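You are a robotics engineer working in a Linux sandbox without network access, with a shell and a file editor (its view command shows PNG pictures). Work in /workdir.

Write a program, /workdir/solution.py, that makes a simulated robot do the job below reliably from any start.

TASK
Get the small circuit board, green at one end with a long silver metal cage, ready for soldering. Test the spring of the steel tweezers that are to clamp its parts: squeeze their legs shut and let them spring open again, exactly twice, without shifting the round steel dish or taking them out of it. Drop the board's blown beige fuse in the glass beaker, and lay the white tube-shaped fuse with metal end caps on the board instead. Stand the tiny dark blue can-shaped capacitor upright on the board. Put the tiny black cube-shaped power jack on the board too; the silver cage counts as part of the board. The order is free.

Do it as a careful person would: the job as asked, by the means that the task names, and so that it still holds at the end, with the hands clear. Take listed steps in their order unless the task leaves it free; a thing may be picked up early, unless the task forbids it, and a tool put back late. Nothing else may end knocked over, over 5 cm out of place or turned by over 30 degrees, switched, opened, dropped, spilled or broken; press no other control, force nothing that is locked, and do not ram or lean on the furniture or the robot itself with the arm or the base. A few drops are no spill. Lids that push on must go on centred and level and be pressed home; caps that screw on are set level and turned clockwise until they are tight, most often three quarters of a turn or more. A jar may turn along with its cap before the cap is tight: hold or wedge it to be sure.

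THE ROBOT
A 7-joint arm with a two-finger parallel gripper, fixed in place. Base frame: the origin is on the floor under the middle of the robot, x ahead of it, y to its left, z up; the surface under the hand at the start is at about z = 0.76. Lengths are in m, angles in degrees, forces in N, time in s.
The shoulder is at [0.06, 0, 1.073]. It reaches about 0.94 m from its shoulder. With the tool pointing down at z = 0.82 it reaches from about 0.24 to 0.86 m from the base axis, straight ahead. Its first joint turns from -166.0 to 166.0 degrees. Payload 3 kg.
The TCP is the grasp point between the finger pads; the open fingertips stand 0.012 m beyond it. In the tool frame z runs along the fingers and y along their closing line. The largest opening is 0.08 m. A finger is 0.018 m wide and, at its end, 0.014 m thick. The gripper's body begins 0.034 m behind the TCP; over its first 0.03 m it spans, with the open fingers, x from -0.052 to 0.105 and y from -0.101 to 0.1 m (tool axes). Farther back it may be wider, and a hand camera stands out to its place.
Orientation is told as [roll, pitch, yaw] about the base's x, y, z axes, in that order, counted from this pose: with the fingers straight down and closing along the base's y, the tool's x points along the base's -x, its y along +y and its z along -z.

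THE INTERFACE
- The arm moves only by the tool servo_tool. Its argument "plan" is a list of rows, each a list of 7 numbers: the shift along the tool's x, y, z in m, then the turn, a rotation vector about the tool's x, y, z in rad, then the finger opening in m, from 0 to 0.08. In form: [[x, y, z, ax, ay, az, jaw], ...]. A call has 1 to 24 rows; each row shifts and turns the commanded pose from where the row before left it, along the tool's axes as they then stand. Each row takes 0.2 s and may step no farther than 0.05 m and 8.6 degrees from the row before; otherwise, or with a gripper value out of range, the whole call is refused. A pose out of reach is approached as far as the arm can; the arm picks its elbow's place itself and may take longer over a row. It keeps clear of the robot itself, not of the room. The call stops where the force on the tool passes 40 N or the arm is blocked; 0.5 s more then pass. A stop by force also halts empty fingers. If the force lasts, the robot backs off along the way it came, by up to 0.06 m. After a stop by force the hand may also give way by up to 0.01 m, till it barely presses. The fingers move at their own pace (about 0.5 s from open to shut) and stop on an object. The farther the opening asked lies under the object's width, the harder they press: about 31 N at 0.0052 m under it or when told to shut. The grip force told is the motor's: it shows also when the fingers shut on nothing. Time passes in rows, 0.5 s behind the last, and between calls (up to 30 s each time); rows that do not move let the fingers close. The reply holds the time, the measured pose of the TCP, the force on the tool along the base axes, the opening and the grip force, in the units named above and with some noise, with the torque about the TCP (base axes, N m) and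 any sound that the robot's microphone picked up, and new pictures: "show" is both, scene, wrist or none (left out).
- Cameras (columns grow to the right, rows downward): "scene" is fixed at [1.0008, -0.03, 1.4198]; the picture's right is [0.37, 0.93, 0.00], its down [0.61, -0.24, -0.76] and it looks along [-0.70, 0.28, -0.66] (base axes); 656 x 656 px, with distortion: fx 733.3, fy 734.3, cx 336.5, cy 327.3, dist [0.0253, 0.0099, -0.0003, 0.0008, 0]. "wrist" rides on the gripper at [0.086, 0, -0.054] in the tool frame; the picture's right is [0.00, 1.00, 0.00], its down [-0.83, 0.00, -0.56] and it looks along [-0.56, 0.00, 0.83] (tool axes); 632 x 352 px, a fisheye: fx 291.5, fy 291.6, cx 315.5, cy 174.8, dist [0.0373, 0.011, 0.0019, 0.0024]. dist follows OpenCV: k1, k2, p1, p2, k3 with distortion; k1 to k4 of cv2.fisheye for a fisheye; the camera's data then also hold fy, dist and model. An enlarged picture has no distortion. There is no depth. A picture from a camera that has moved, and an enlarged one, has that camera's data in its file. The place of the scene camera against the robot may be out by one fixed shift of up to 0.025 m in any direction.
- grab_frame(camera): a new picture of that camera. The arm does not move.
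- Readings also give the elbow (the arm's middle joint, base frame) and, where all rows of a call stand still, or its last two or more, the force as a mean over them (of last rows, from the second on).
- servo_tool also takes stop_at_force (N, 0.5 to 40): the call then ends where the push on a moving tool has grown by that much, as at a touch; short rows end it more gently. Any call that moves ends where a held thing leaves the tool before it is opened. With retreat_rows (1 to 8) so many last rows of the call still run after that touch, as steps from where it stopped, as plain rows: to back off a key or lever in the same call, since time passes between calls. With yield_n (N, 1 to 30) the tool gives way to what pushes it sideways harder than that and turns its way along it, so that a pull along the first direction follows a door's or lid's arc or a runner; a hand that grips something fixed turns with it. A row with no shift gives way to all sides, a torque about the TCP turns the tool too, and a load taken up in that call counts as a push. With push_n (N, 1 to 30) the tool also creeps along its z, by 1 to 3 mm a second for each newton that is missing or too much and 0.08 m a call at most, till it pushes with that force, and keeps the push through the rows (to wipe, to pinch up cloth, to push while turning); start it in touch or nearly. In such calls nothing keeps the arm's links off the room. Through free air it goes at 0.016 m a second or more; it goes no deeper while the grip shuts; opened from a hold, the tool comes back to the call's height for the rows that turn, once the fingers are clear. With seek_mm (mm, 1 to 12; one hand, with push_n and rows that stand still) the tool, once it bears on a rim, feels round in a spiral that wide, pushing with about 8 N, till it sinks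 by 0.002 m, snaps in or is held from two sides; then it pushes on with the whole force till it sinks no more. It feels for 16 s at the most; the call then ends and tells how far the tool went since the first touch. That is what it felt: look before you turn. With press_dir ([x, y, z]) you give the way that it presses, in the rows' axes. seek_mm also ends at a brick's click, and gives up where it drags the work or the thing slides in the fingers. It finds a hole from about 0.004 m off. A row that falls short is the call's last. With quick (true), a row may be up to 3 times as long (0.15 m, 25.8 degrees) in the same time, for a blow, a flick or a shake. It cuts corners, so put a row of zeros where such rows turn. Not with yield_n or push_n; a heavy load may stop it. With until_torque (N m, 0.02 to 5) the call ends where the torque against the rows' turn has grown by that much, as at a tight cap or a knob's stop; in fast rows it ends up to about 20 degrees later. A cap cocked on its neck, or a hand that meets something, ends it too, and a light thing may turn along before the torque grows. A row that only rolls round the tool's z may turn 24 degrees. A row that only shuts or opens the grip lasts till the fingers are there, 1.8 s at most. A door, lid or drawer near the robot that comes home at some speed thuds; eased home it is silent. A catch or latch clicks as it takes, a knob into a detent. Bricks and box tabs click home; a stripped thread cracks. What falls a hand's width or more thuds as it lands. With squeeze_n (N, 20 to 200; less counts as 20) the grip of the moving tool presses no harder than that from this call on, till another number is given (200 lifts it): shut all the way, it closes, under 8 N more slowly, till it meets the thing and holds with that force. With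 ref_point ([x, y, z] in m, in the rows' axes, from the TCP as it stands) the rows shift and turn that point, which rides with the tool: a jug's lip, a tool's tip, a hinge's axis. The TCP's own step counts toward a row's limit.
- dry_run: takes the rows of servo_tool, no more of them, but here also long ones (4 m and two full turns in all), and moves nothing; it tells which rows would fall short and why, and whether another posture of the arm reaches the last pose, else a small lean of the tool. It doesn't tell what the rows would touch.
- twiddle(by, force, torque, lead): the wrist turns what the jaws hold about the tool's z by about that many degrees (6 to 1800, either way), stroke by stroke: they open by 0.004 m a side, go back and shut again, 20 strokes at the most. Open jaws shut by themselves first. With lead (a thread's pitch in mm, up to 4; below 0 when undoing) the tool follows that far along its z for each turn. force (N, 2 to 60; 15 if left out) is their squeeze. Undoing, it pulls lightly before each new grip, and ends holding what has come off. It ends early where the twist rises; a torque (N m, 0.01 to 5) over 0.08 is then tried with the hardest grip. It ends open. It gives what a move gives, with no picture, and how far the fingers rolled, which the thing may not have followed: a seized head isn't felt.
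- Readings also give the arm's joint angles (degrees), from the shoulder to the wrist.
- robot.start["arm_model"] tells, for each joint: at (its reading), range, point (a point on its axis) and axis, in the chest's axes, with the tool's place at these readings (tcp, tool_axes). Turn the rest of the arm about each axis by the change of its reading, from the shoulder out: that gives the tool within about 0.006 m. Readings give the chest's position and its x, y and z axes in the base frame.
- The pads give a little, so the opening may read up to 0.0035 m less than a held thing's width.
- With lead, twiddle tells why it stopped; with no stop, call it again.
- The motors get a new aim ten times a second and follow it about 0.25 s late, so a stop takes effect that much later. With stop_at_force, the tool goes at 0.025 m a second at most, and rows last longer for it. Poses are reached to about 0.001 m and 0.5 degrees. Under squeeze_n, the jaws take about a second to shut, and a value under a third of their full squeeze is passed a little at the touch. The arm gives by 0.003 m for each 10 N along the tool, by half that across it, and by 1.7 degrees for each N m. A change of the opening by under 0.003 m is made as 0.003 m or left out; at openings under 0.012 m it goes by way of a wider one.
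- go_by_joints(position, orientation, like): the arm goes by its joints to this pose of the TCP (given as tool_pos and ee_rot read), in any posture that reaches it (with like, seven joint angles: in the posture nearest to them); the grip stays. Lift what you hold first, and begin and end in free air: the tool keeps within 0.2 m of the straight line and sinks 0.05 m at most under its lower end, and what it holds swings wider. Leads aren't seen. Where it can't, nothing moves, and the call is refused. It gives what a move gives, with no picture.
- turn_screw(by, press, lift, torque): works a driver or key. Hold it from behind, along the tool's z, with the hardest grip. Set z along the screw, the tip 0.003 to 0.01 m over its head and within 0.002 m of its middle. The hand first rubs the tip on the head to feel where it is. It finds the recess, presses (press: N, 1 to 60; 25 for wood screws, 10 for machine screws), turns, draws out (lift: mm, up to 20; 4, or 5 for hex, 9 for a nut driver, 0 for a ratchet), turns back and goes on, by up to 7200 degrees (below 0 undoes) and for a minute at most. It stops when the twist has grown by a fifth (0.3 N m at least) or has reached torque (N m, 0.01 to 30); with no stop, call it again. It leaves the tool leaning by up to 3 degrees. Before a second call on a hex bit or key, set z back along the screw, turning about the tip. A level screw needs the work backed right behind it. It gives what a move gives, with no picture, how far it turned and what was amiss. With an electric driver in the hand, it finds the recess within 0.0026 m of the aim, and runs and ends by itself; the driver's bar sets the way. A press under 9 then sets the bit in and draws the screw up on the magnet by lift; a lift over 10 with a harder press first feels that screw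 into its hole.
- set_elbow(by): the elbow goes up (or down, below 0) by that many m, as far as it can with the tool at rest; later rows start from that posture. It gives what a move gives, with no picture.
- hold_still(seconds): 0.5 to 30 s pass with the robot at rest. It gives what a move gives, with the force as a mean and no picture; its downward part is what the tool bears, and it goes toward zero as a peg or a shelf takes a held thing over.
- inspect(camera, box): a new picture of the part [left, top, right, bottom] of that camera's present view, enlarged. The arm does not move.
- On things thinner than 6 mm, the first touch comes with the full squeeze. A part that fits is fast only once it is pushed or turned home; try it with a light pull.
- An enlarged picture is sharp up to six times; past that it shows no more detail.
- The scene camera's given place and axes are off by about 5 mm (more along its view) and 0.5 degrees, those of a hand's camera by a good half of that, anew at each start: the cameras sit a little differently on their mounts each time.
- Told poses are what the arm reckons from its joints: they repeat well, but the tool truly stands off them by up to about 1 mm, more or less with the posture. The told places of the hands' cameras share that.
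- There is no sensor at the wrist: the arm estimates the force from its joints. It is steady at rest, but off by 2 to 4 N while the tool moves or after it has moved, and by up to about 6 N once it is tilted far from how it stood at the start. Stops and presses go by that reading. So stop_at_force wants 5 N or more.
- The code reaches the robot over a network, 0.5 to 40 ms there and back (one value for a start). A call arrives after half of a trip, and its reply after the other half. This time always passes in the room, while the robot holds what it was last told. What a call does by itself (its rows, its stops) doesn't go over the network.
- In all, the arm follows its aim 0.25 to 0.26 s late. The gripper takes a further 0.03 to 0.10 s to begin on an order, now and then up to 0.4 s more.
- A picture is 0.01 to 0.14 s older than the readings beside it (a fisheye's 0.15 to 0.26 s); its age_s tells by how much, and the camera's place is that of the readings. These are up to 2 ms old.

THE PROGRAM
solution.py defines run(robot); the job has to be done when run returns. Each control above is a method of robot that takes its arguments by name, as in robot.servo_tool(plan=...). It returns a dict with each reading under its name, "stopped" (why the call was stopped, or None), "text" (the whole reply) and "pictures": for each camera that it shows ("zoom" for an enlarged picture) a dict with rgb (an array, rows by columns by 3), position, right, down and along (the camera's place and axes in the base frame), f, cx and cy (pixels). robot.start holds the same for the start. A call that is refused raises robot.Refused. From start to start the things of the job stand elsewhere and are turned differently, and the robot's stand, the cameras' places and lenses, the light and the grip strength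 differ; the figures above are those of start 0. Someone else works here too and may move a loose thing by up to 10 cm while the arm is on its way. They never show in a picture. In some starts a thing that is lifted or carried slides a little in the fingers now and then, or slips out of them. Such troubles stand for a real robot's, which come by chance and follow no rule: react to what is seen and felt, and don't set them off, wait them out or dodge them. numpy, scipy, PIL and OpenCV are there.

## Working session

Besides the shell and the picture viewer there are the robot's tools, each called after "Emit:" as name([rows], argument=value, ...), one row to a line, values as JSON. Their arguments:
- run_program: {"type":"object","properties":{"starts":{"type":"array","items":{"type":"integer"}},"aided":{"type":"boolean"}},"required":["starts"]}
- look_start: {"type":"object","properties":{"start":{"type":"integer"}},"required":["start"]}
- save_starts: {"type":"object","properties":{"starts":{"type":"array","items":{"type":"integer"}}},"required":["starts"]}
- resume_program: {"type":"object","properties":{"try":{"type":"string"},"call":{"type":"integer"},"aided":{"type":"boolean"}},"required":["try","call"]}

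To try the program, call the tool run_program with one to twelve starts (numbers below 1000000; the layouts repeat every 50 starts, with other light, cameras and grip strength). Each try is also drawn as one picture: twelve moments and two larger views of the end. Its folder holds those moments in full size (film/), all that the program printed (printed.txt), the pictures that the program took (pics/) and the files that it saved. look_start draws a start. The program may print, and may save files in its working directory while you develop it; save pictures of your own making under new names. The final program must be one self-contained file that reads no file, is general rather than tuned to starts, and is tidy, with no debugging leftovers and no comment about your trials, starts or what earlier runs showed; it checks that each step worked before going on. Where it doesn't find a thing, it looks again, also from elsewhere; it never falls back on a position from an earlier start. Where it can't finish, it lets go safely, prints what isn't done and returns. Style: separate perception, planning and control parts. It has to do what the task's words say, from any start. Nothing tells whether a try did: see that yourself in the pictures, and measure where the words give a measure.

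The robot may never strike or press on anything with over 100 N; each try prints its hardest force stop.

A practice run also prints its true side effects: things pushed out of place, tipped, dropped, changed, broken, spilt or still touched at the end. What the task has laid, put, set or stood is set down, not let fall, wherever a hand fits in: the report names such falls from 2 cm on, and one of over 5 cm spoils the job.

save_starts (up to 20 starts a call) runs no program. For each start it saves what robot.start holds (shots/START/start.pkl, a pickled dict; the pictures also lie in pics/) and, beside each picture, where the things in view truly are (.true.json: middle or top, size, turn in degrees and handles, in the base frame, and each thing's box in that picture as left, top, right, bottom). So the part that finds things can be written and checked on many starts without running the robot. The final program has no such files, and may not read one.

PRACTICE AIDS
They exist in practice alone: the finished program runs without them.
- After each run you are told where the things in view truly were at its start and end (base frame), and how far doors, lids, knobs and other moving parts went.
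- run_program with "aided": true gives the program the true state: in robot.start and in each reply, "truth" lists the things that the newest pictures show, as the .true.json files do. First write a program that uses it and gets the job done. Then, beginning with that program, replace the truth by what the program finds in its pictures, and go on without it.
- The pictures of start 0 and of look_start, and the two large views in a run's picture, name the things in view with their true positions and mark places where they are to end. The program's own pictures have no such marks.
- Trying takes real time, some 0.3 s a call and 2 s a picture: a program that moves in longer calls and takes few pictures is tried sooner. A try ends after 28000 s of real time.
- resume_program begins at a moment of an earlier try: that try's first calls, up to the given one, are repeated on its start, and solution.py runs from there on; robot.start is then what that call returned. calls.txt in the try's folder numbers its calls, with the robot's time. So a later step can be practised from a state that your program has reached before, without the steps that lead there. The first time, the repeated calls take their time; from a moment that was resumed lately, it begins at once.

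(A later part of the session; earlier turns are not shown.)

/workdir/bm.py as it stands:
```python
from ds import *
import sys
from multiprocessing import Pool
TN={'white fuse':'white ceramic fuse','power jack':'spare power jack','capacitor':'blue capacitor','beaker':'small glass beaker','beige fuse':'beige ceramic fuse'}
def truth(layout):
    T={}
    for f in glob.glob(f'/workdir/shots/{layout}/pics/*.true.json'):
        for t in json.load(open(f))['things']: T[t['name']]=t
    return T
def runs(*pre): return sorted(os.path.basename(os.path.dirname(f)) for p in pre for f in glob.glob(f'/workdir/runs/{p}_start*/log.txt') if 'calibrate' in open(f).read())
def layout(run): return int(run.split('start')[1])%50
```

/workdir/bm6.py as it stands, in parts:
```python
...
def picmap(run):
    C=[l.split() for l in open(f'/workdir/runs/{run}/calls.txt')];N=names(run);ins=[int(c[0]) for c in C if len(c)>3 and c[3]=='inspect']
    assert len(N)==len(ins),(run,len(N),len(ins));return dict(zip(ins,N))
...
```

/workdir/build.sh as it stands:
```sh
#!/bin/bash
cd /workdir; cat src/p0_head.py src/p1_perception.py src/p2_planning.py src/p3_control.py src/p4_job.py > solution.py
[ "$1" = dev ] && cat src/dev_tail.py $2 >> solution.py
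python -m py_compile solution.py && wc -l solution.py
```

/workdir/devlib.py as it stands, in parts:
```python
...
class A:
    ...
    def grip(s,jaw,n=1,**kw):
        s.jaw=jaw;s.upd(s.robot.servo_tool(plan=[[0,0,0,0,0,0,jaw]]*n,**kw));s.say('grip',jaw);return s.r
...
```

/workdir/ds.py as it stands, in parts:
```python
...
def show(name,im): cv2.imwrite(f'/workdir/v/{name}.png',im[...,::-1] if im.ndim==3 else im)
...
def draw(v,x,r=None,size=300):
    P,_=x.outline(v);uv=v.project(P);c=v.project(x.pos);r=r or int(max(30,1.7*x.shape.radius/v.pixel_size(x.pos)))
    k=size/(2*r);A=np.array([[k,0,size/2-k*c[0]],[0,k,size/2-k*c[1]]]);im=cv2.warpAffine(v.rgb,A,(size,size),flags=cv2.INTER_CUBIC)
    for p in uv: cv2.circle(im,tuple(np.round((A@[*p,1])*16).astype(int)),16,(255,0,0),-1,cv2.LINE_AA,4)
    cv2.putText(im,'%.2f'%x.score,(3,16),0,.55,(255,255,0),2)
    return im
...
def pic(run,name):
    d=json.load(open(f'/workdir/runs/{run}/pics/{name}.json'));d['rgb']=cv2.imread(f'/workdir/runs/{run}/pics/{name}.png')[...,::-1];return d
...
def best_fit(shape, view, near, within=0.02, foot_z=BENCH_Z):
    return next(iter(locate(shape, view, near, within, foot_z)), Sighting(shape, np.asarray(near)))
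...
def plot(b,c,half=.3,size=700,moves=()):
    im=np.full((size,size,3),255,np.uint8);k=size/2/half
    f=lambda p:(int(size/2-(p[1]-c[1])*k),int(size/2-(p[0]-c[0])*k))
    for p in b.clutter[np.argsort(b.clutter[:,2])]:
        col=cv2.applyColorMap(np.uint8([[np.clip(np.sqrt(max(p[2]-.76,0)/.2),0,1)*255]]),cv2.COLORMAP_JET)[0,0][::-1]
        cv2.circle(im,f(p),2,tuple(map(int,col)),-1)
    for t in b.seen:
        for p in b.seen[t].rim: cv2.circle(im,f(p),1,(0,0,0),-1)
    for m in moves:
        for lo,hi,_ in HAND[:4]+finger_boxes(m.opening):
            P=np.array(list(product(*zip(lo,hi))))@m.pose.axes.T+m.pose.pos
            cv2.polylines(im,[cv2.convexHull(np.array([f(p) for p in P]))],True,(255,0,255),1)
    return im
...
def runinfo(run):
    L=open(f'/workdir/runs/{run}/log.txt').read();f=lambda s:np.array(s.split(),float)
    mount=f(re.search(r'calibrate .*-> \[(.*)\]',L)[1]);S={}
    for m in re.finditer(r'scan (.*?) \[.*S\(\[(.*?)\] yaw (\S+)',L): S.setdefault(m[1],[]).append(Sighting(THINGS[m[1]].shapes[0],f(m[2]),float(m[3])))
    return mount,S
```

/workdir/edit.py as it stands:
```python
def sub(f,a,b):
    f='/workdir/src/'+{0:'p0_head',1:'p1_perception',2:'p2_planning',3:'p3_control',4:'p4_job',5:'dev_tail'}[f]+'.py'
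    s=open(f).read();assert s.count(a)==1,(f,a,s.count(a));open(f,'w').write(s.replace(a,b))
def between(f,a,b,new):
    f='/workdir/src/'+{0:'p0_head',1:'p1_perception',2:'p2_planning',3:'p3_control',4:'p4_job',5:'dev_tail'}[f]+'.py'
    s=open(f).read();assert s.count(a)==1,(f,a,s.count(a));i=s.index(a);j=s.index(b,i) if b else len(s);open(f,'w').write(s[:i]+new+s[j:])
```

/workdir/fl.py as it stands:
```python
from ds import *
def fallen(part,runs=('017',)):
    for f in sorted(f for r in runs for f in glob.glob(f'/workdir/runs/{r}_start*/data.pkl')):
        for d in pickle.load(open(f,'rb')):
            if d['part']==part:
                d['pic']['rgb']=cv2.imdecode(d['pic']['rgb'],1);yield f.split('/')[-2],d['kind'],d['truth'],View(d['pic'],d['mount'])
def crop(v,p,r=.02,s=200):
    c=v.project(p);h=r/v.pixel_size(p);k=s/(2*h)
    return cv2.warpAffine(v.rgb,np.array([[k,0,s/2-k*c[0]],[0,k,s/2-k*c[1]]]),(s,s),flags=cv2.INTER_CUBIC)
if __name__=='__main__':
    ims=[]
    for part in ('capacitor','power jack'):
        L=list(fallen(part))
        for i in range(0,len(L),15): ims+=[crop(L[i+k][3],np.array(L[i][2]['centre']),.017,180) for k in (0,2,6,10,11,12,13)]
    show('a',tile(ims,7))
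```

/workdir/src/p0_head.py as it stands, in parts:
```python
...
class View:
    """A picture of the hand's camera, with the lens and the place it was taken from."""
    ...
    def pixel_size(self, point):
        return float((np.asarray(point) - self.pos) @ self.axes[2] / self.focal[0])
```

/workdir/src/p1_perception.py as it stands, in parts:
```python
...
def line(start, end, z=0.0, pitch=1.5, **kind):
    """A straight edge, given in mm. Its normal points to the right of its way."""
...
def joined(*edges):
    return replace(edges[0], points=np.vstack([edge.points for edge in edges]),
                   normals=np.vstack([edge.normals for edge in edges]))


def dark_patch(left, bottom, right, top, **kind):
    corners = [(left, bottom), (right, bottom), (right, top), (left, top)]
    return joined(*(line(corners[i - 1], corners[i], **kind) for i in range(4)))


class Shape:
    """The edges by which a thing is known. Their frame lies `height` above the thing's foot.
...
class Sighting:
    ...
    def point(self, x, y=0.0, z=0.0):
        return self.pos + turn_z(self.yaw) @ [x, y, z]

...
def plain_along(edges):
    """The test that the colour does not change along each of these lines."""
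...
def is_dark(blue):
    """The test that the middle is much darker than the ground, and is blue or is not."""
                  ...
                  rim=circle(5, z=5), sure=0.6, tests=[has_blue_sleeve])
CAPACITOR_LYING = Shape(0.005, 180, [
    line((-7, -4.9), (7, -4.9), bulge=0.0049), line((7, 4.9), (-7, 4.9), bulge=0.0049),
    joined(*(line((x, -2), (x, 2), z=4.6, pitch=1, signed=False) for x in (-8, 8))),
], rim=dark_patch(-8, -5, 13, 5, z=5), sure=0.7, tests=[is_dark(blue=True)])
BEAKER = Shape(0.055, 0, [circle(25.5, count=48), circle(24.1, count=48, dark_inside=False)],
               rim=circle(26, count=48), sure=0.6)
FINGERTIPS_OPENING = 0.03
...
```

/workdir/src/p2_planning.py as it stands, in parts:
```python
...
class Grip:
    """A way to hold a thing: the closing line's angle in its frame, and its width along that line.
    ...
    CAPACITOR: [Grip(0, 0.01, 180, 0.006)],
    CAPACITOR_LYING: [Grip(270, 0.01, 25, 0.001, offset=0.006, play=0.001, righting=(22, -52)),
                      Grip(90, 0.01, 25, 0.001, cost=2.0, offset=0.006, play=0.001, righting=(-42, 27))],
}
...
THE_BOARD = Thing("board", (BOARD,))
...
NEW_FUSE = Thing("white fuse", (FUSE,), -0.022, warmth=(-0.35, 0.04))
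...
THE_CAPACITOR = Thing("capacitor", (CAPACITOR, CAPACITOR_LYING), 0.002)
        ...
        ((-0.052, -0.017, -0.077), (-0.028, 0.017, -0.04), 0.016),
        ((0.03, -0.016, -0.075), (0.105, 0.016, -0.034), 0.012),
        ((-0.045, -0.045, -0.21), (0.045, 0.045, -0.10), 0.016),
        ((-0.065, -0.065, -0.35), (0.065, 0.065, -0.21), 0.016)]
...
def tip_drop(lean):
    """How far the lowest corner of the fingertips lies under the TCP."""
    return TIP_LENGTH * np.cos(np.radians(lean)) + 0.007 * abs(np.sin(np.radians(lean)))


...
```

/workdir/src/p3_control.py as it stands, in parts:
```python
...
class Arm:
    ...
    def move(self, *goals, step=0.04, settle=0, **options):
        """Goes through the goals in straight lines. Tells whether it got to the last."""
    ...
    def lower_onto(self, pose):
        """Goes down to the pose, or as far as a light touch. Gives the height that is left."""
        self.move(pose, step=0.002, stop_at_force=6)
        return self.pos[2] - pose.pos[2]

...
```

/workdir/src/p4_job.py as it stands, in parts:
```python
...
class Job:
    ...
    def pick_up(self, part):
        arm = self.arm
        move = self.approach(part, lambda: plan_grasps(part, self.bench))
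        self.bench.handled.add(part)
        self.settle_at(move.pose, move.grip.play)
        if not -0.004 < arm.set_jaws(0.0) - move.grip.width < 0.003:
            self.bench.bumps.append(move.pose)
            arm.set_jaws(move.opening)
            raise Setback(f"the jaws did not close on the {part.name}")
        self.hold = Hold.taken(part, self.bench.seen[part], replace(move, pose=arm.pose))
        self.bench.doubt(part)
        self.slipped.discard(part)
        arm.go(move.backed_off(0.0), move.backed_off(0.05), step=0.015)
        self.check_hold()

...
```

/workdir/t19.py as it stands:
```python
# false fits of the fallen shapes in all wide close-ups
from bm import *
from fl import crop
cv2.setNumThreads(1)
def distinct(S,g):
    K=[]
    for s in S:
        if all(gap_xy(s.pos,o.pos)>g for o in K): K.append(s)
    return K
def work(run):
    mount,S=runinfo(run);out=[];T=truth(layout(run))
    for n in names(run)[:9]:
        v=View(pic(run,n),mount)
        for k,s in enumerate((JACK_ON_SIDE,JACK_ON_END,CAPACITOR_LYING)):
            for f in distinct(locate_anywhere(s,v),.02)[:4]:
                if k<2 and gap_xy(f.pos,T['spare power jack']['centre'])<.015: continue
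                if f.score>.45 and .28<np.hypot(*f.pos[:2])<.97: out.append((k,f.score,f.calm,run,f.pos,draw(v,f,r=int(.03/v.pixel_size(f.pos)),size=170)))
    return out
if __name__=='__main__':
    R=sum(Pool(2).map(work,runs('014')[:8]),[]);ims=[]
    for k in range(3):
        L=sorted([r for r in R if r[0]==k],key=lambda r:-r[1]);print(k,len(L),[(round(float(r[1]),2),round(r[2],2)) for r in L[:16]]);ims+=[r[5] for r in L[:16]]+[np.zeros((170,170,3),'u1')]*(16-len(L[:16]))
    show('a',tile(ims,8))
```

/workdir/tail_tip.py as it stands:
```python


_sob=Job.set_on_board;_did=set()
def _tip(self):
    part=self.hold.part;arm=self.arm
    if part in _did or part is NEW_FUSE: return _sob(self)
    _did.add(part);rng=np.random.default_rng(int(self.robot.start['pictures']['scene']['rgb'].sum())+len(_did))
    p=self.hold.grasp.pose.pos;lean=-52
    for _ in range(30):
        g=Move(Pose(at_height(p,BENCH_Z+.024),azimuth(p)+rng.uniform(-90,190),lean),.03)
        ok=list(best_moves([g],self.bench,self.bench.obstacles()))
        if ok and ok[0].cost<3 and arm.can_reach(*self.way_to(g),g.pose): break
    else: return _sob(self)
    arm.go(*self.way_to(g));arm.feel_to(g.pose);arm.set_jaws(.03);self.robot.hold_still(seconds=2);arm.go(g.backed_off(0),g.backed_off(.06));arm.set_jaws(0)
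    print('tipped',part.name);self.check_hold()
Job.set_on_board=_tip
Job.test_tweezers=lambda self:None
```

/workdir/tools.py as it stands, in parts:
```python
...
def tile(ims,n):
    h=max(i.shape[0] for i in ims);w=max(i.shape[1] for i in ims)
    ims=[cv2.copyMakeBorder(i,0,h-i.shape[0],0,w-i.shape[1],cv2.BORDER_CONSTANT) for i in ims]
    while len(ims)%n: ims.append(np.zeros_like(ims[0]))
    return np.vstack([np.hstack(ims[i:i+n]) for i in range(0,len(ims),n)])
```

Emit:
run_program(starts=[0], aided=true)

```text
start 0: the program ran to its end; ended at 122 s after 41 calls; force stops 0; side effects: none; picture: runs/022_start0/film.png
truly, at the start (base frame, m): tweezers leg middle [0.6, 0.17, 0.778], turned to -0.0 degrees (shut 0.0, open 5.0); beige ceramic fuse middle [0.387, 0.419, 0.769], turned -45.0 degrees; small glass beaker middle [0.291, 0.254, 0.788], turned -23.0 degrees; blue capacitor middle [0.61, 0.364, 0.77], turned -43.0 degrees; card slot board middle [0.401, 0.405, 0.763], turned -45.0 degrees; white ceramic fuse middle [0.721, 0.307, 0.763], turned 120.0 degrees; spare power jack middle [0.488, 0.079, 0.765], turned 89.0 degrees; grey penlight cell middle [0.493, 0.483, 0.767], turned 49.0 degrees; blue penlight cell middle [0.444, 0.533, 0.767], turned 35.0 degrees; coin cell middle [0.373, 0.547, 0.762], turned -45.0 degrees; spare processor chip middle [0.387, 0.596, 0.762], turned -39.0 degrees
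truly, at the end (base frame, m): tweezers leg middle [0.6, 0.17, 0.778], turned to -0.0 degrees (shut 0.0, open 5.0); small glass beaker middle [0.291, 0.254, 0.788], turned -23.0 degrees; blue capacitor middle [0.61, 0.364, 0.77], turned -43.0 degrees; card slot board middle [0.401, 0.405, 0.763], turned -45.0 degrees; white ceramic fuse middle [0.721, 0.307, 0.763], turned 120.0 degrees; spare power jack middle [0.488, 0.079, 0.765], turned 89.0 degrees; steel tweezers middle [0.605, 0.173, 0.778], turned -47.0 degrees; steel parts dish middle [0.613, 0.165, 0.781], turned -45.0 degrees; power resistor middle [0.663, 0.313, 0.765], turned -35.0 degrees; soldering iron cord middle [0.599, 0.528, 0.766]; spare processor chip middle [0.387, 0.596, 0.762], turned -39.0 degrees; supply power switch middle [0.75, 0.408, 0.784], turned to -0.0 degrees (shut 0.0, open 40.0); supply volts knob middle [0.762, 0.401, 0.826], turned to 0.0 degrees (shut 0.0, open 270.0); supply current limit knob middle [0.802, 0.362, 0.826], turned to 0.0 degrees (shut 0.0, open 270.0); black test probe middle [0.309, 0.675, 0.765], turned -136.0 degrees
truly, parts that move: tweezers leg turns from 0 (shut) to 5 (open) degrees: -0 at the start, -0 to -0 on the way, -0 at the end; supply volts knob turns from 0 (shut) to 270 (open) degrees: 0 at the start, 0 to 0 on the way, 0 at the end; supply power switch turns from 0 (shut) to 40 (open) degrees: -0 at the start, -0 to -0 on the way, -0 at the end; supply current limit knob turns from 0 (shut) to 270 (open) degrees: 0 at the start, 0 to 0 on the way, 0 at the end
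22 14.7 21.9 13.7 True
26 15.1 26.1 13.9 True
30 15.1 30.2 13.9 True
35 15.3 35.1 13.8 True
-45 15.0 -45.0 13.4 True
-50 14.7 -50.1 13.1 True
-55 16.8 -54.8 12.6 True
-60 22.4 -59.8 12.1 True
-66 29.3 -66.0 11.3 True
```

```bash
cd /workdir; python - <<'E'
from edit import *
sub(2,'''    CAPACITOR_LYING: [Grip(270, 0.01, 25, 0.001, offset=0.006, play=0.001, righting=(22, -52)),
                      Grip(90, 0.01, 25, 0.001, cost=2.0, offset=0.006, play=0.001, righting=(-42, 27))],''',
'''    CAPACITOR_LYING: [Grip(270, 0.01, 25, 0.001, offset=0.007, play=0.002, righting=(32, -54)),
                      Grip(90, 0.01, 25, 0.001, cost=1.0, offset=0.007, play=0.002, righting=(-48, 36))],''')
sub(2,'+ 0.007 * abs(np.sin','+ 0.0085 * abs(np.sin')
sub(2,'''        ((0.03, -0.016, -0.075), (0.105, 0.016, -0.034), 0.012),
''','''        ((0.03, -0.016, -0.075), (0.07, 0.016, -0.034), 0.012),
        ((0.07, -0.016, -0.075), (0.105, 0.016, -0.045), 0.012),
''')
E
sed -i 's/HAND\[:4\]/HAND[:5]/' ds.py
cat > t20.py <<'E'
from fl import *
from bm6 import picmap
np.set_printoptions(precision=2,suppress=True,linewidth=170)
run='018_start54';mount,S=runinfo(run);M=picmap(run);ims=[]
for p,calls in (([.506,.301,.765],(307,309,313,316,319,322)),([.5482,.4512,.765],(545,548,551,554,561,564))):
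    for k in [k for k in M if calls[0]-2<=k<=calls[-1]+1][:6]:
        v=View(pic(run,M[k]),mount);r=[]
        for z in (.76,.762):
            x=best_fit(CAPACITOR_LYING,v,np.array(p),.01,z);r+=[x.score,np.prod([t(x,v) for t in x.shape.tests])]
        print(k,np.array(r));ims.append(draw(v,x,r=int(.025/v.pixel_size(x.pos)),size=220))
show('a',tile(ims,6))
E
python t20.py
```

```text
307 [0.5  0.76 0.55 1.  ]
309 [0.57 0.87 0.58 0.61]
311 [0.52 1.   0.59 1.  ]
314 [0.52 0.82 0.44 1.  ]
317 [0.6  1.   0.67 1.  ]
320 [0.77 1.   0.7  1.  ]
545 [0.78 1.   0.77 1.  ]
548 [0.48 1.   0.37 1.  ]
551 [0.76 1.   0.73 1.  ]
554 [0.75 1.   0.75 1.  ]
559 [0.16 0.59 0.16 0.43]
562 [0.76 1.   0.73 1.  ]
```

View /workdir/v/a.png

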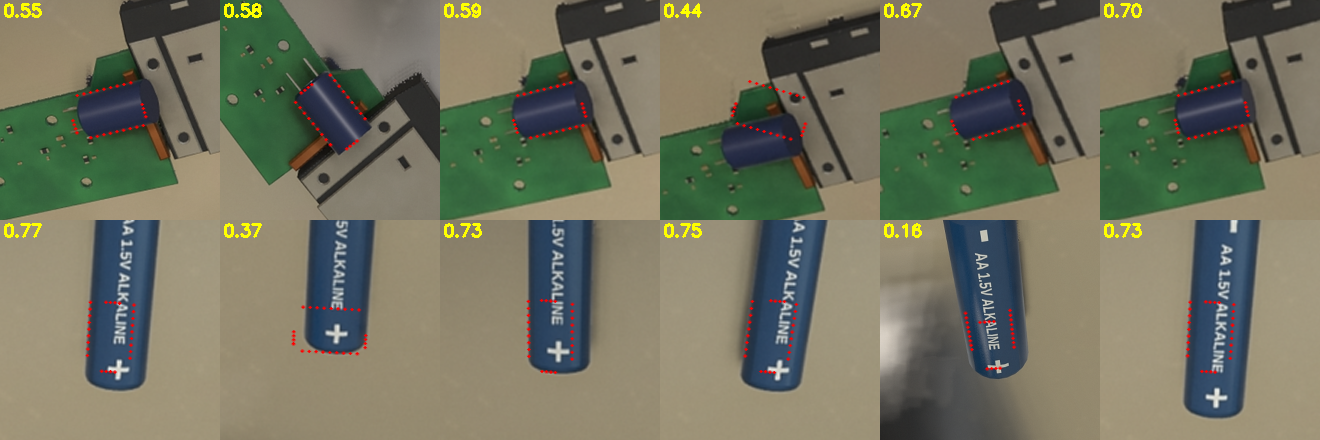

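```bash
cd /workdir; python - <<'E'
from edit import *
between(1,'CAPACITOR_LYING = Shape','BEAKER = Shape','''CAPACITOR_LYING = Shape(0.005, 180, [
    *(line((-7, y), (7, y), signed=False, bulge=0.0049) for y in (-4.9, 4.9)),
    joined(*(line((x, -2), (x, 2), z=4.6, pitch=1, signed=False) for x in (-8, 8))),
], rim=dark_patch(-8, -5, 13, 5, z=5), sure=0.66,
    tests=[plain_along([line((-5, y), (5, y), z=4, pitch=0.5) for y in (-3, -1, 1, 3)]), is_dark(blue=True)])
''')
sub(1,'''    *(line((-7, y), (7, y), signed=False, bulge=0.0049) for y in (-4.9, 4.9)),''','''    *(line((-7 * side, -4.9 * side), (7 * side, -4.9 * side), signed=False, bulge=0.0049) for side in (1, -1)),''')
E
python t20.py; python t17.py | head -20; sed -i 's/enumerate((JACK_ON_SIDE,JACK_ON_END,CAPACITOR_LYING))/[(2,CAPACITOR_LYING)]/' t19.py; python t19.py
```

```text
307 [0.73 1.   0.75 1.  ]
309 [0.56 0.57 0.59 0.61]
311 [0.73 1.   0.7  1.  ]
314 [0.7 1.  0.7 1. ]
317 [0.77 1.   0.78 1.  ]
320 [0.66 0.97 0.66 1.  ]
545 [0.46 0.63 0.42 0.55]
548 [0.24 0.34 0.22 0.34]
551 [0.24 0.33 0.18 0.44]
554 [0.28 0.51 0.23 0.43]
559 [0.1  0.22 0.17 0.25]
562 [0.3  0.44 0.31 0.44]
017_start0 scan0 lying 0.95 [0.27 0.95] [ 1.3 -2.4] 120 30.0
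017_start0 scan80 lying 0.98 [0.27 0.98] [ 1.2 -2.4] 120 30.0
017_start0 insp lying 0.98 [0.   0.98] [ 1.1 -1.9] 120 30.0
    glance [((0.99), (0.5), 0), ((0.89), (1.5), 0), ((0.74), (0.6), 1)]
    hints [('lying', 0.87, True), ('lying', 0.54, False), ('up', 0.28, False), ('up', 0.26, False)]
017_start15 scan0 lying 0.96 [0.27 0.96] [ 2.6 -1.1] 140 -130.0
017_start15 scan80 lying 0.96 [0.26 0.96] [ 2.3 -0.9] 139 -130.0
017_start15 insp lying 0.99 [0.35 0.99] [ 2.  -1.1] 139 -130.0
    glance [((0.94), (0.5), 1), ((0.91), (0.7), 0), ((0.78), (0.6), -2)]
    hints [('lying', 0.72, True), ('lying', 0.49, False), ('lying', 0.29, False), ('up', 0.27, False)]
017_start18 scan0 lying 0.98 [0.1  0.98] [2.3 1.3] 194 -76.0
017_start18 scan80 lying 0.97 [0.14 0.97] [2.5 1.4] 195 -76.0
017_start18 insp lying 0.97 [0.07 0.97] [2.5 1.4] 194 -76.0
    glance [((0.79), (0.2), -1), ((0.9), (0.7), -1), ((0.73), (0.4), -2)]
    hints [('lying', 0.95, True), ('lying', 0.4, False), ('up', 0.27, False), ('up', 0.27, False)]
017_start4 scan0 lying 0.88 [0.2  0.88] [ 0.3 -1.3] 56 147.0
017_start4 scan80 lying 0.86 [0.21 0.86] [ 0.3 -1.2] 57 147.0
017_start4 insp lying 0.98 [0.   0.98] [ 0.2 -1.1] 57 147.0
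    glance [((0.96), (0.6), 1), ((0.89), (0.9), 2), ((0.97), (0.1), 1)]
    hints [('lying', 0.93, True), ('lying', 0.36, False), ('lying', 0.35, False), ('up', 0.27, False)]
0 0 []
1 0 []
2 12 [(0.72, 0.76), (0.68, 0.62), (0.58, 0.63), (0.55, 0.6), (0.54, 0.8), (0.51, 0.76), (0.5, 0.63), (0.48, 0.64), (0.47, 0.77), (0.46, 0.72), (0.46, 0.64), (0.45, 0.8)]
```

View /workdir/v/a.png

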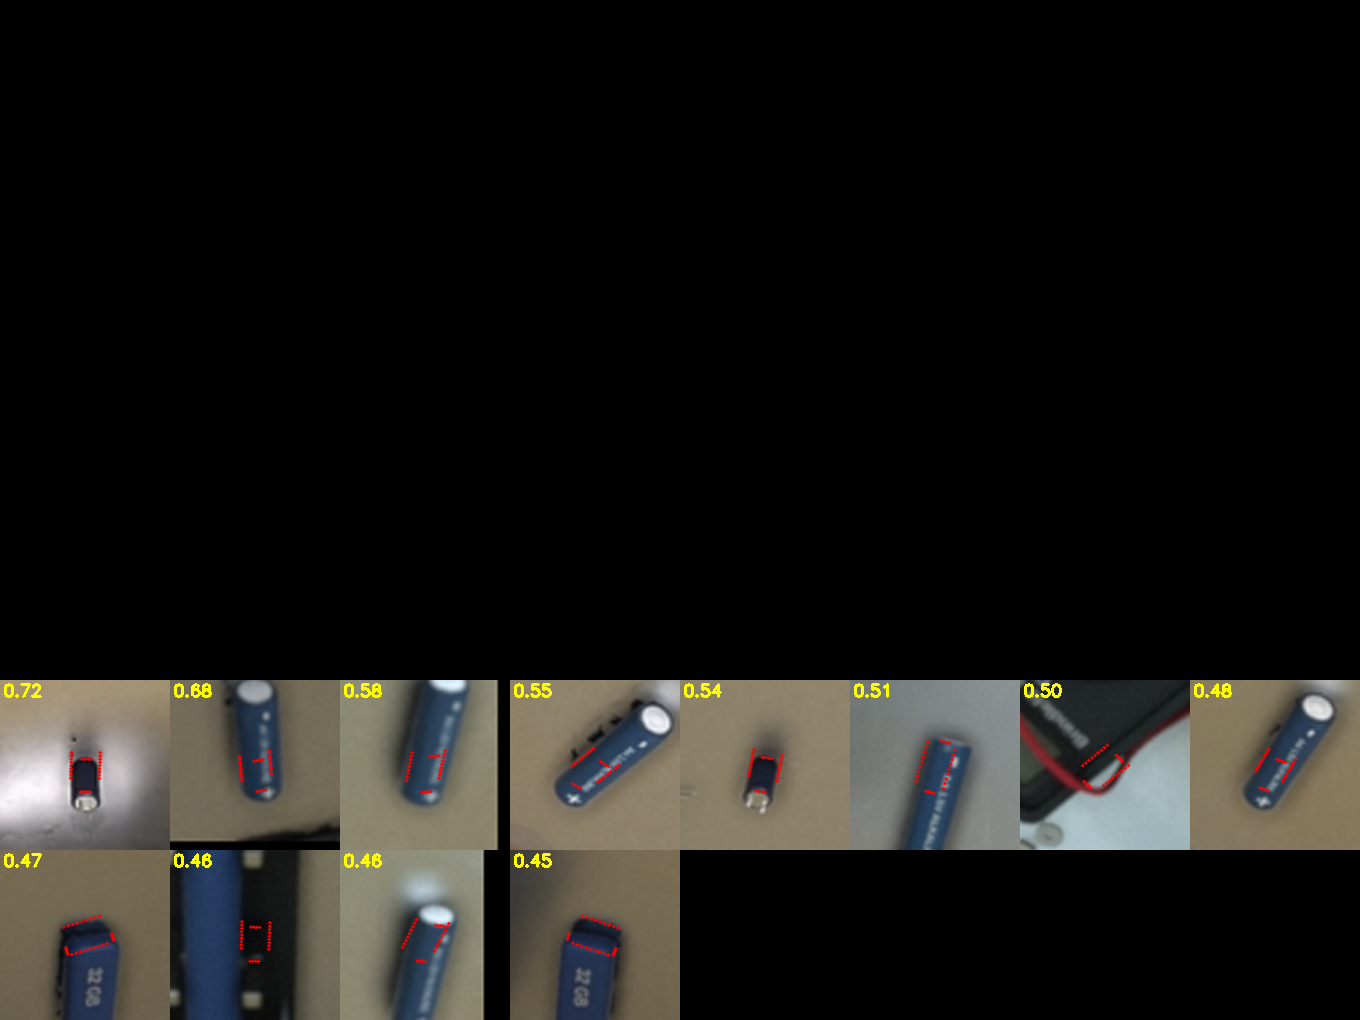

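```bash
cd /workdir; python - <<'E'
from edit import *
sub(4,'- move.grip.width < 0.003:','- move.grip.width < 0.0025:')
sub(3,'self.move(pose, step=0.002, stop_at_force=6)','self.move(pose, step=0.001, stop_at_force=6)')
s=open('tail_tip.py').read()
s=s.replace("    p=self.hold.grasp.pose.pos;lean=-52\n","    p=self.hold.grasp.pose.pos;lean=-52;z=.024\n    if part is THE_CAPACITOR and rng.random()<.5: p=self.bench.seen[THE_BOARD].point(rng.uniform(-.005,.005),-.003);z=.029;print('on board')\n")
s=s.replace("BENCH_Z+.024","BENCH_Z+z").replace("part is NEW_FUSE","part is not THE_CAPACITOR")
open('tail_tip.py','w').write(s)
E
./build.sh dev tail_tip.py
```

```text
1709 solution.py
```

Emit:
run_program(starts=[54,51,56,60,63,67], aided=true)

```text
start 54: the program ran to its end; ended at 752 s after 394 calls; force stops 0; side effects: none; picture: runs/023_start54/film.png
truly, at the start (base frame, m): tweezers leg middle [0.69, 0.08, 0.778], turned to -0.0 degrees (shut 0.0, open 5.0); beige ceramic fuse middle [0.477, 0.33, 0.769], turned -45.0 degrees; small glass beaker middle [0.326, 0.46, 0.788], turned -152.0 degrees; blue capacitor middle [0.627, 0.35, 0.77], turned 123.0 degrees; card slot board middle [0.491, 0.315, 0.763], turned -45.0 degrees; white ceramic fuse middle [0.663, 0.414, 0.763], turned -27.0 degrees; spare power jack middle [0.451, 0.209, 0.765], turned -19.0 degrees; coin cell middle [0.462, 0.457, 0.762], turned -45.0 degrees; blue penlight cell middle [0.533, 0.443, 0.767], turned 35.0 degrees; spare processor chip middle [0.477, 0.506, 0.762], turned -39.0 degrees; grey penlight cell middle [0.583, 0.393, 0.767], turned 49.0 degrees; supply volts knob middle [0.691, 0.472, 0.826], turned to 0.0 degrees (shut 0.0, open 270.0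); soldering iron cord middle [0.528, 0.599, 0.766]; supply current limit knob middle [0.731, 0.433, 0.826], turned to 0.0 degrees (shut 0.0, open 270.0)
truly, at the end (base frame, m): tweezers leg middle [0.69, 0.08, 0.778], turned to -0.0 degrees (shut 0.0, open 5.0); beige ceramic fuse middle [0.323, 0.465, 0.772], turned 52.0 degrees; small glass beaker middle [0.326, 0.46, 0.788], turned -152.0 degrees; blue capacitor middle [0.487, 0.313, 0.776], turned -125.0 degrees; card slot board middle [0.491, 0.316, 0.763], turned -45.0 degrees; white ceramic fuse middle [0.471, 0.331, 0.769], turned -134.0 degrees; spare power jack middle [0.454, 0.349, 0.771], turned -120.0 degrees; grey penlight cell middle [0.583, 0.393, 0.767], turned 49.0 degrees; blue penlight cell middle [0.533, 0.443, 0.767], turned 35.0 degrees; coin cell middle [0.462, 0.457, 0.762], turned -45.0 degrees
truly, parts that move: tweezers leg turns from 0 (shut) to 5 (open) degrees: -0 at the start, -0 to -0 on the way, -0 at the end; supply volts knob turns from 0 (shut) to 270 (open) degrees: 0 at the start, 0 to 0 on the way, 0 at the end; supply current limit knob turns from 0 (shut) to 270 (open) degrees: 0 at the start, 0 to 0 on the way, 0 at the end; multimeter dial turns from 0 (shut) to 144 (open) degrees: 0 at the start, 0 to 0 on the way, 0 at the end; solder station heat knob turns from 0 (shut) to 180 (open) degrees: 0 at the start, 0 to 0 on the way, 0 at the end; supply power switch turns from 0 (shut) to 40 (open) degrees: -0 at the start, -0 to -0 on the way, -0 at the end
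on board
tipped capacitor
Trouble in move_part: the capacitor has slipped out
Lost sight of the capacitor; looking again.
Trouble in move_part: the capacitor is not to be seen where it was let go
Lost sight of the capacitor; looking again.
Not done: the tweezers were squeezed 0 times, not twice.

start 51: the program ran to its end; ended at 617 s after 328 calls; force stops 0; side effects: none; picture: runs/023_start51/film.png
truly, at the start (base frame, m): tweezers leg middle [0.66, 0.11, 0.778], turned to -0.0 degrees (shut 0.0, open 5.0); beige ceramic fuse middle [0.447, 0.359, 0.769], turned -45.0 degrees; small glass beaker middle [0.192, 0.347, 0.788], turned -58.0 degrees; blue capacitor middle [0.657, 0.304, 0.77], turned 102.0 degrees; card slot board middle [0.461, 0.345, 0.763], turned -45.0 degrees; white ceramic fuse middle [0.479, 0.418, 0.763], turned -166.0 degrees; spare power jack middle [0.608, 0.249, 0.765], turned 105.0 degrees; coin cell middle [0.433, 0.487, 0.762], turned -45.0 degrees; spare processor chip middle [0.447, 0.536, 0.762], turned -39.0 degrees; blue penlight cell middle [0.503, 0.473, 0.767], turned 35.0 degrees; black test lead middle [0.131, 0.639, 0.767]; black test probe middle [0.309, 0.675, 0.765], turned -136.0 degrees; red test lead plug middle [0.047, 0.648, 0.794], turned -46.0 degrees; grey penlight cell middle [0.553, 0.423, 0.767], turned 49.0 degrees; red test probe middle [0.284, 0.7, 0.765], turned -136.0 degrees; black test lead plug middle [0.033, 0.661, 0.794], turned -46.0 degrees
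truly, at the end (base frame, m): tweezers leg middle [0.66, 0.11, 0.778], turned to -0.0 degrees (shut 0.0, open 5.0); beige ceramic fuse middle [0.195, 0.343, 0.772], turned -118.0 degrees; small glass beaker middle [0.192, 0.347, 0.788], turned -58.0 degrees; blue capacitor middle [0.461, 0.341, 0.776], turned -102.0 degrees; card slot board middle [0.462, 0.344, 0.763], turned -45.0 degrees; white ceramic fuse middle [0.443, 0.358, 0.769], turned -135.0 degrees; spare power jack middle [0.426, 0.377, 0.771], turned -30.0 degrees; coin cell middle [0.433, 0.487, 0.762], turned -45.0 degrees; spare processor chip middle [0.447, 0.536, 0.762], turned -39.0 degrees; blue penlight cell middle [0.503, 0.473, 0.767], turned 35.0 degrees; grey penlight cell middle [0.553, 0.423, 0.767], turned 49.0 degrees
truly, parts that move: tweezers leg turns from 0 (shut) to 5 (open) degrees: -0 at the start, -0 to -0 on the way, -0 at the end; multimeter dial turns from 0 (shut) to 144 (open) degrees: 0 at the start, 0 to 0 on the way, 0 at the end; brush slider slides from 0 (shut) to 19 (open) mm: 0 at the start, 0 to 0 on the way, 0 at the end; solder station heat knob turns from 0 (shut) to 180 (open) degrees: 0 at the start, 0 to 0 on the way, 0 at the end; supply volts knob turns from 0 (shut) to 270 (open) degrees: 0 at the start, 0 to 0 on the way, 0 at the end; supply current limit knob turns from 0 (shut) to 270 (open) degrees: 0 at the start, 0 to 0 on the way, 0 at the end; supply power switch turns from 0 (shut) to 40 (open) degrees: -0 at the start, -0 to -0 on the way, -0 at the end
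on board
tipped capacitor
Trouble in move_part: the capacitor has slipped out
Lost sight of the capacitor; looking again.
Not done: the tweezers were squeezed 0 times, not twice.

start 56: the program ran to its end; ended at 647 s after 354 calls; force stops 0; side effects: none; picture: runs/023_start56/film.png
truly, at the start (base frame, m): tweezers leg middle [0.658, 0.112, 0.778], turned to -0.0 degrees (shut 0.0, open 5.0); beige ceramic fuse middle [0.445, 0.361, 0.769], turned -45.0 degrees; small glass beaker middle [0.363, 0.49, 0.788], turned 26.0 degrees; blue capacitor middle [0.598, 0.397, 0.77], turned -102.0 degrees; card slot board middle [0.46, 0.346, 0.763], turned -45.0 degrees; white ceramic fuse middle [0.718, 0.344, 0.763], turned 93.0 degrees; spare power jack middle [0.349, 0.226, 0.765], turned -150.0 degrees; coin cell middle [0.431, 0.488, 0.762], turned -45.0 degrees; spare processor chip middle [0.445, 0.537, 0.762], turned -39.0 degrees; blue penlight cell middle [0.502, 0.474, 0.767], turned 35.0 degrees; black test probe middle [0.238, 0.746, 0.765], turned -136.0 degrees; soldering iron cord middle [0.528, 0.599, 0.766]; grey penlight cell middle [0.552, 0.424, 0.767], turned 49.0 degrees
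truly, at the end (base frame, m): tweezers leg middle [0.658, 0.112, 0.778], turned to -0.0 degrees (shut 0.0, open 5.0); small glass beaker middle [0.363, 0.49, 0.788], turned 26.0 degrees; blue capacitor middle [0.458, 0.343, 0.776], turned 3.0 degrees; card slot board middle [0.46, 0.346, 0.763], turned -45.0 degrees; white ceramic fuse middle [0.441, 0.36, 0.769], turned 45.0 degrees; spare power jack middle [0.424, 0.378, 0.771], turned 149.0 degrees; coin cell middle [0.431, 0.488, 0.762], turned -45.0 degrees; blue penlight cell middle [0.502, 0.474, 0.767], turned 35.0 degrees; spare processor chip middle [0.445, 0.537, 0.762], turned -39.0 degrees; grey penlight cell middle [0.552, 0.424, 0.767], turned 49.0 degrees
truly, parts that move: tweezers leg turns from 0 (shut) to 5 (open) degrees: -0 at the start, -0 to -0 on the way, -0 at the end; multimeter dial turns from 0 (shut) to 144 (open) degrees: 0 at the start, 0 to 0 on the way, 0 at the end; brush slider slides from 0 (shut) to 19 (open) mm: 0 at the start, 0 to 0 on the way, 0 at the end; supply volts knob turns from 0 (shut) to 270 (open) degrees: 0 at the start, 0 to 0 on the way, 0 at the end; supply power switch turns from 0 (shut) to 40 (open) degrees: -0 at the start, -0 to -0 on the way, -0 at the end; supply current limit knob turns from 0 (shut) to 270 (open) degrees: 0 at the start, 0 to 0 on the way, 0 at the end; solder station heat knob turns from 0 (shut) to 180 (open) degrees: 0 at the start, 0 to 0 on the way, 0 at the end; top left parts cabinet drawer slides from 0 (shut) to 125 (open) mm: 0 at the start, 0 to 0 on the way, 0 at the end
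Lost sight of the white fuse; looking again.
tipped capacitor
Trouble in move_part: the capacitor has slipped out
Lost sight of the capacitor; looking again.
Not done: the tweezers were squeezed 0 times, not twice.

start 60: the program ran to its end; ended at 1466 s after 857 calls; force stops 0; side effects: none; picture: runs/023_start60/film.png
truly, at the start (base frame, m): tweezers leg middle [0.544, -0.372, 0.778], turned to -0.0 degrees (shut 0.0, open 5.0); beige ceramic fuse middle [0.57, -0.045, 0.769], turned -90.0 degrees; small glass beaker middle [0.602, 0.153, 0.788], turned -105.0 degrees; blue capacitor middle [0.787, -0.387, 0.77], turned 122.0 degrees; card slot board middle [0.57, -0.065, 0.763], turned -90.0 degrees; white ceramic fuse middle [0.781, -0.323, 0.763], turned 116.0 degrees; spare power jack middle [0.599, -0.245, 0.765], turned -148.0 degrees; steel tweezers middle [0.55, -0.374, 0.778], turned -92.0 degrees; steel parts dish middle [0.55, -0.385, 0.781], turned -90.0 degrees; grey penlight cell middle [0.69, -0.075, 0.767], turned 4.0 degrees; power resistor middle [0.69, -0.315, 0.765], turned -80.0 degrees; blue penlight cell middle [0.69, -0.005, 0.767], turned -10.0 degrees; coin cell middle [0.65, 0.055, 0.762], turned -90.0 degrees; supply volts knob middle [0.823, -0.205, 0.826], turned to 0.0 degrees (shut 0.0, open 270.0); supply current limit knob middle [0.823, -0.261, 0.826], turned to 0.0 degrees (shut 0.0, open 270.0)
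truly, at the end (base frame, m): tweezers leg middle [0.542, -0.369, 0.779], turned to -0.0 degrees (shut 0.0, open 5.0); small glass beaker middle [0.602, 0.153, 0.788], turned -105.0 degrees; blue capacitor middle [0.568, -0.066, 0.776], turned -100.0 degrees; card slot board middle [0.571, -0.065, 0.763], turned -90.0 degrees; white ceramic fuse middle [0.856, -0.33, 0.763], turned 104.0 degrees; spare power jack middle [0.567, -0.016, 0.771], turned 180.0 degrees; steel tweezers middle [0.547, -0.372, 0.779], turned -99.0 degrees; steel parts dish middle [0.546, -0.383, 0.781], turned -97.0 degrees; grey penlight cell middle [0.69, -0.075, 0.767], turned 4.0 degrees
truly, parts that move: tweezers leg turns from 0 (shut) to 5 (open) degrees: -0 at the start, -0 to -0 on the way, -0 at the end; supply volts knob turns from 0 (shut) to 270 (open) degrees: 0 at the start, 0 to 0 on the way, 0 at the end; supply current limit knob turns from 0 (shut) to 270 (open) degrees: 0 at the start, 0 to 0 on the way, 0 at the end; multimeter dial turns from 0 (shut) to 144 (open) degrees: 0 at the start, 0 to 0 on the way, 0 at the end; solder station heat knob turns from 0 (shut) to 180 (open) degrees: 0 at the start, 0 to 0 on the way, 0 at the end; supply power switch turns from 0 (shut) to 40 (open) degrees: -0 at the start, -0 to -0 on the way, -0 at the end; top left parts cabinet drawer slides from 0 (shut) to 125 (open) mm: 0 at the start, 0 to 0 on the way, 0 at the end
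Lost sight of the white fuse; looking again.
Trouble in move_part: the hand has no free way to the white fuse
Trouble in move_part: the hand has no free way to the white fuse
Trouble in move_part: the hand has no free way to the white fuse
Trouble in move_part: the hand has no free way to the white fuse
Trouble in move_part: the hand has no free way to the white fuse
tipped capacitor
Trouble in move_part: the capacitor has slipped out
Lost sight of the capacitor; looking again.
Lost sight of the capacitor; looking again.
Lost sight of the capacitor; looking again.
Trouble in move_part: the hand has no free way to the white fuse
Trouble in move_part: the hand has no free way to the white fuse
Trouble in move_part: the hand has no free way to the white fuse
Trouble in move_part: the hand has no free way to the white fuse
Trouble in move_part: the hand has no free way to the white fuse
Not done: the white fuse is not in place at the board; the tweezers were squeezed 0 times, not twice.

start 63: the program ran to its end; ended at 636 s after 340 calls; force stops 0; side effects: none; picture: runs/023_start63/film.png
truly, at the start (base frame, m): tweezers leg middle [0.551, 0.219, 0.778], turned to -0.0 degrees (shut 0.0, open 5.0); beige ceramic fuse middle [0.338, 0.468, 0.769], turned -45.0 degrees; small glass beaker middle [0.19, 0.447, 0.788], turned -45.0 degrees; blue capacitor middle [0.666, 0.345, 0.77], turned 46.0 degrees; card slot board middle [0.352, 0.454, 0.763], turned -45.0 degrees; white ceramic fuse middle [0.572, 0.418, 0.763], turned 60.0 degrees; spare power jack middle [0.262, 0.367, 0.765], turned -1.0 degrees; red test lead plug middle [0.047, 0.648, 0.794], turned -46.0 degrees; black test lead plug middle [0.034, 0.661, 0.794], turned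 -46.0 degrees; black test lead middle [0.131, 0.639, 0.767]; multimeter dial middle [0.064, 0.694, 0.79], turned to 0.0 degrees (shut 0.0, open 144.0); red test lead middle [0.101, 0.698, 0.779]; black multimeter middle [0.069, 0.698, 0.775], turned -46.0 degrees; white keyboard brush middle [-0.036, 0.719, 0.771], turned -124.0 degrees; coin cell middle [0.324, 0.595, 0.762], turned -45.0 degrees; black test probe middle [0.309, 0.675, 0.765], turned -136.0 degrees
truly, at the end (base frame, m): tweezers leg middle [0.551, 0.219, 0.778], turned to -0.0 degrees (shut 0.0, open 5.0); beige ceramic fuse middle [0.191, 0.447, 0.772], turned -122.0 degrees; small glass beaker middle [0.19, 0.447, 0.788], turned -45.0 degrees; blue capacitor middle [0.351, 0.451, 0.776], turned -169.0 degrees; card slot board middle [0.352, 0.454, 0.763], turned -45.0 degrees; white ceramic fuse middle [0.334, 0.468, 0.769], turned 45.0 degrees; spare power jack middle [0.318, 0.486, 0.771], turned 45.0 degrees; coin cell middle [0.324, 0.595, 0.762], turned -45.0 degrees; blue penlight cell middle [0.395, 0.581, 0.767], turned 35.0 degrees; black test lead middle [0.131, 0.639, 0.767]; grey penlight cell middle [0.444, 0.532, 0.767], turned 49.0 degrees; spare processor chip middle [0.338, 0.645, 0.762], turned -39.0 degrees; black test probe middle [0.309, 0.675, 0.765], turned -136.0 degrees
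truly, parts that move: tweezers leg turns from 0 (shut) to 5 (open) degrees: -0 at the start, -0 to -0 on the way, -0 at the end; multimeter dial turns from 0 (shut) to 144 (open) degrees: 0 at the start, 0 to 0 on the way, 0 at the end; brush slider slides from 0 (shut) to 19 (open) mm: 0 at the start, 0 to 0 on the way, 0 at the end; socket lock screw turns from 0 (shut) to 180 (open) degrees: 0 at the start, 0 to 0 on the way, 0 at the end; supply volts knob turns from 0 (shut) to 270 (open) degrees: 0 at the start, 0 to 0 on the way, 0 at the end; supply power switch turns from 0 (shut) to 40 (open) degrees: -0 at the start, -0 to -0 on the way, -0 at the end; supply current limit knob turns from 0 (shut) to 270 (open) degrees: 0 at the start, 0 to 0 on the way, 0 at the end; solder station heat knob turns from 0 (shut) to 180 (open) degrees: 0 at the start, 0 to 0 on the way, 0 at the end
on board
tipped capacitor
Trouble in move_part: the capacitor has slipped out
Lost sight of the capacitor; looking again.
Not done: the tweezers were squeezed 0 times, not twice.

start 67: the program ran to its end; ended at 682 s after 375 calls; force stops 0; side effects: none; picture: runs/023_start67/film.png
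truly, at the start (base frame, m): tweezers leg middle [0.513, 0.186, 0.778], turned to -0.0 degrees (shut 0.0, open 5.0); beige ceramic fuse middle [0.3, 0.435, 0.769], turned -45.0 degrees; small glass beaker middle [0.271, 0.329, 0.788], turned -150.0 degrees; blue capacitor middle [0.655, 0.374, 0.77], turned -125.0 degrees; card slot board middle [0.314, 0.421, 0.763], turned -45.0 degrees; white ceramic fuse middle [0.564, 0.391, 0.763], turned -12.0 degrees; spare power jack middle [0.348, 0.112, 0.765], turned 118.0 degrees; steel tweezers middle [0.519, 0.188, 0.778], turned -47.0 degrees; steel parts dish middle [0.527, 0.181, 0.781], turned -45.0 degrees; power resistor middle [0.576, 0.329, 0.765], turned -35.0 degrees; supply volts knob middle [0.691, 0.402, 0.826], turned to 0.0 degrees (shut 0.0, open 270.0); grey penlight cell middle [0.407, 0.499, 0.767], turned 49.0 degrees; supply current limit knob middle [0.731, 0.362, 0.826], turned to 0.0 degrees (shut 0.0, open 270.0); supply power switch middle [0.679, 0.408, 0.784], turned to -0.0 degrees (shut 0.0, open 40.0); soldering iron cord middle [0.528, 0.529, 0.766]; blue penlight cell middle [0.357, 0.548, 0.767], turned 35.0 degrees
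truly, at the end (base frame, m): tweezers leg middle [0.513, 0.186, 0.778], turned to -0.0 degrees (shut 0.0, open 5.0); beige ceramic fuse middle [0.272, 0.328, 0.772], turned -134.0 degrees; small glass beaker middle [0.271, 0.329, 0.788], turned -150.0 degrees; blue capacitor middle [0.313, 0.418, 0.776], turned 27.0 degrees; card slot board middle [0.314, 0.421, 0.763], turned -45.0 degrees; white ceramic fuse middle [0.296, 0.435, 0.769], turned 45.0 degrees; spare power jack middle [0.279, 0.453, 0.771], turned -150.0 degrees; steel tweezers middle [0.519, 0.188, 0.778], turned -47.0 degrees; steel parts dish middle [0.527, 0.181, 0.781], turned -45.0 degrees; power resistor middle [0.576, 0.329, 0.765], turned -35.0 degrees; supply volts knob middle [0.691, 0.402, 0.826], turned to 0.0 degrees (shut 0.0, open 270.0)
truly, parts that move: tweezers leg turns from 0 (shut) to 5 (open) degrees: -0 at the start, -0 to -0 on the way, -0 at the end; supply volts knob turns from 0 (shut) to 270 (open) degrees: 0 at the start, 0 to 0 on the way, 0 at the end; supply current limit knob turns from 0 (shut) to 270 (open) degrees: 0 at the start, 0 to 0 on the way, 0 at the end; supply power switch turns from 0 (shut) to 40 (open) degrees: -0 at the start, -0 to -0 on the way, -0 at the end; multimeter dial turns from 0 (shut) to 144 (open) degrees: 0 at the start, 0 to 0 on the way, 0 at the end; solder station heat knob turns from 0 (shut) to 180 (open) degrees: 0 at the start, 0 to 0 on the way, 0 at the end
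Lost sight of the power jack; looking again.
Lost sight of the capacitor; looking again.
on board
tipped capacitor
Trouble in move_part: the capacitor has slipped out
Trouble in move_part: the hand came down on something
Not done: the tweezers were squeezed 0 times, not twice.
```

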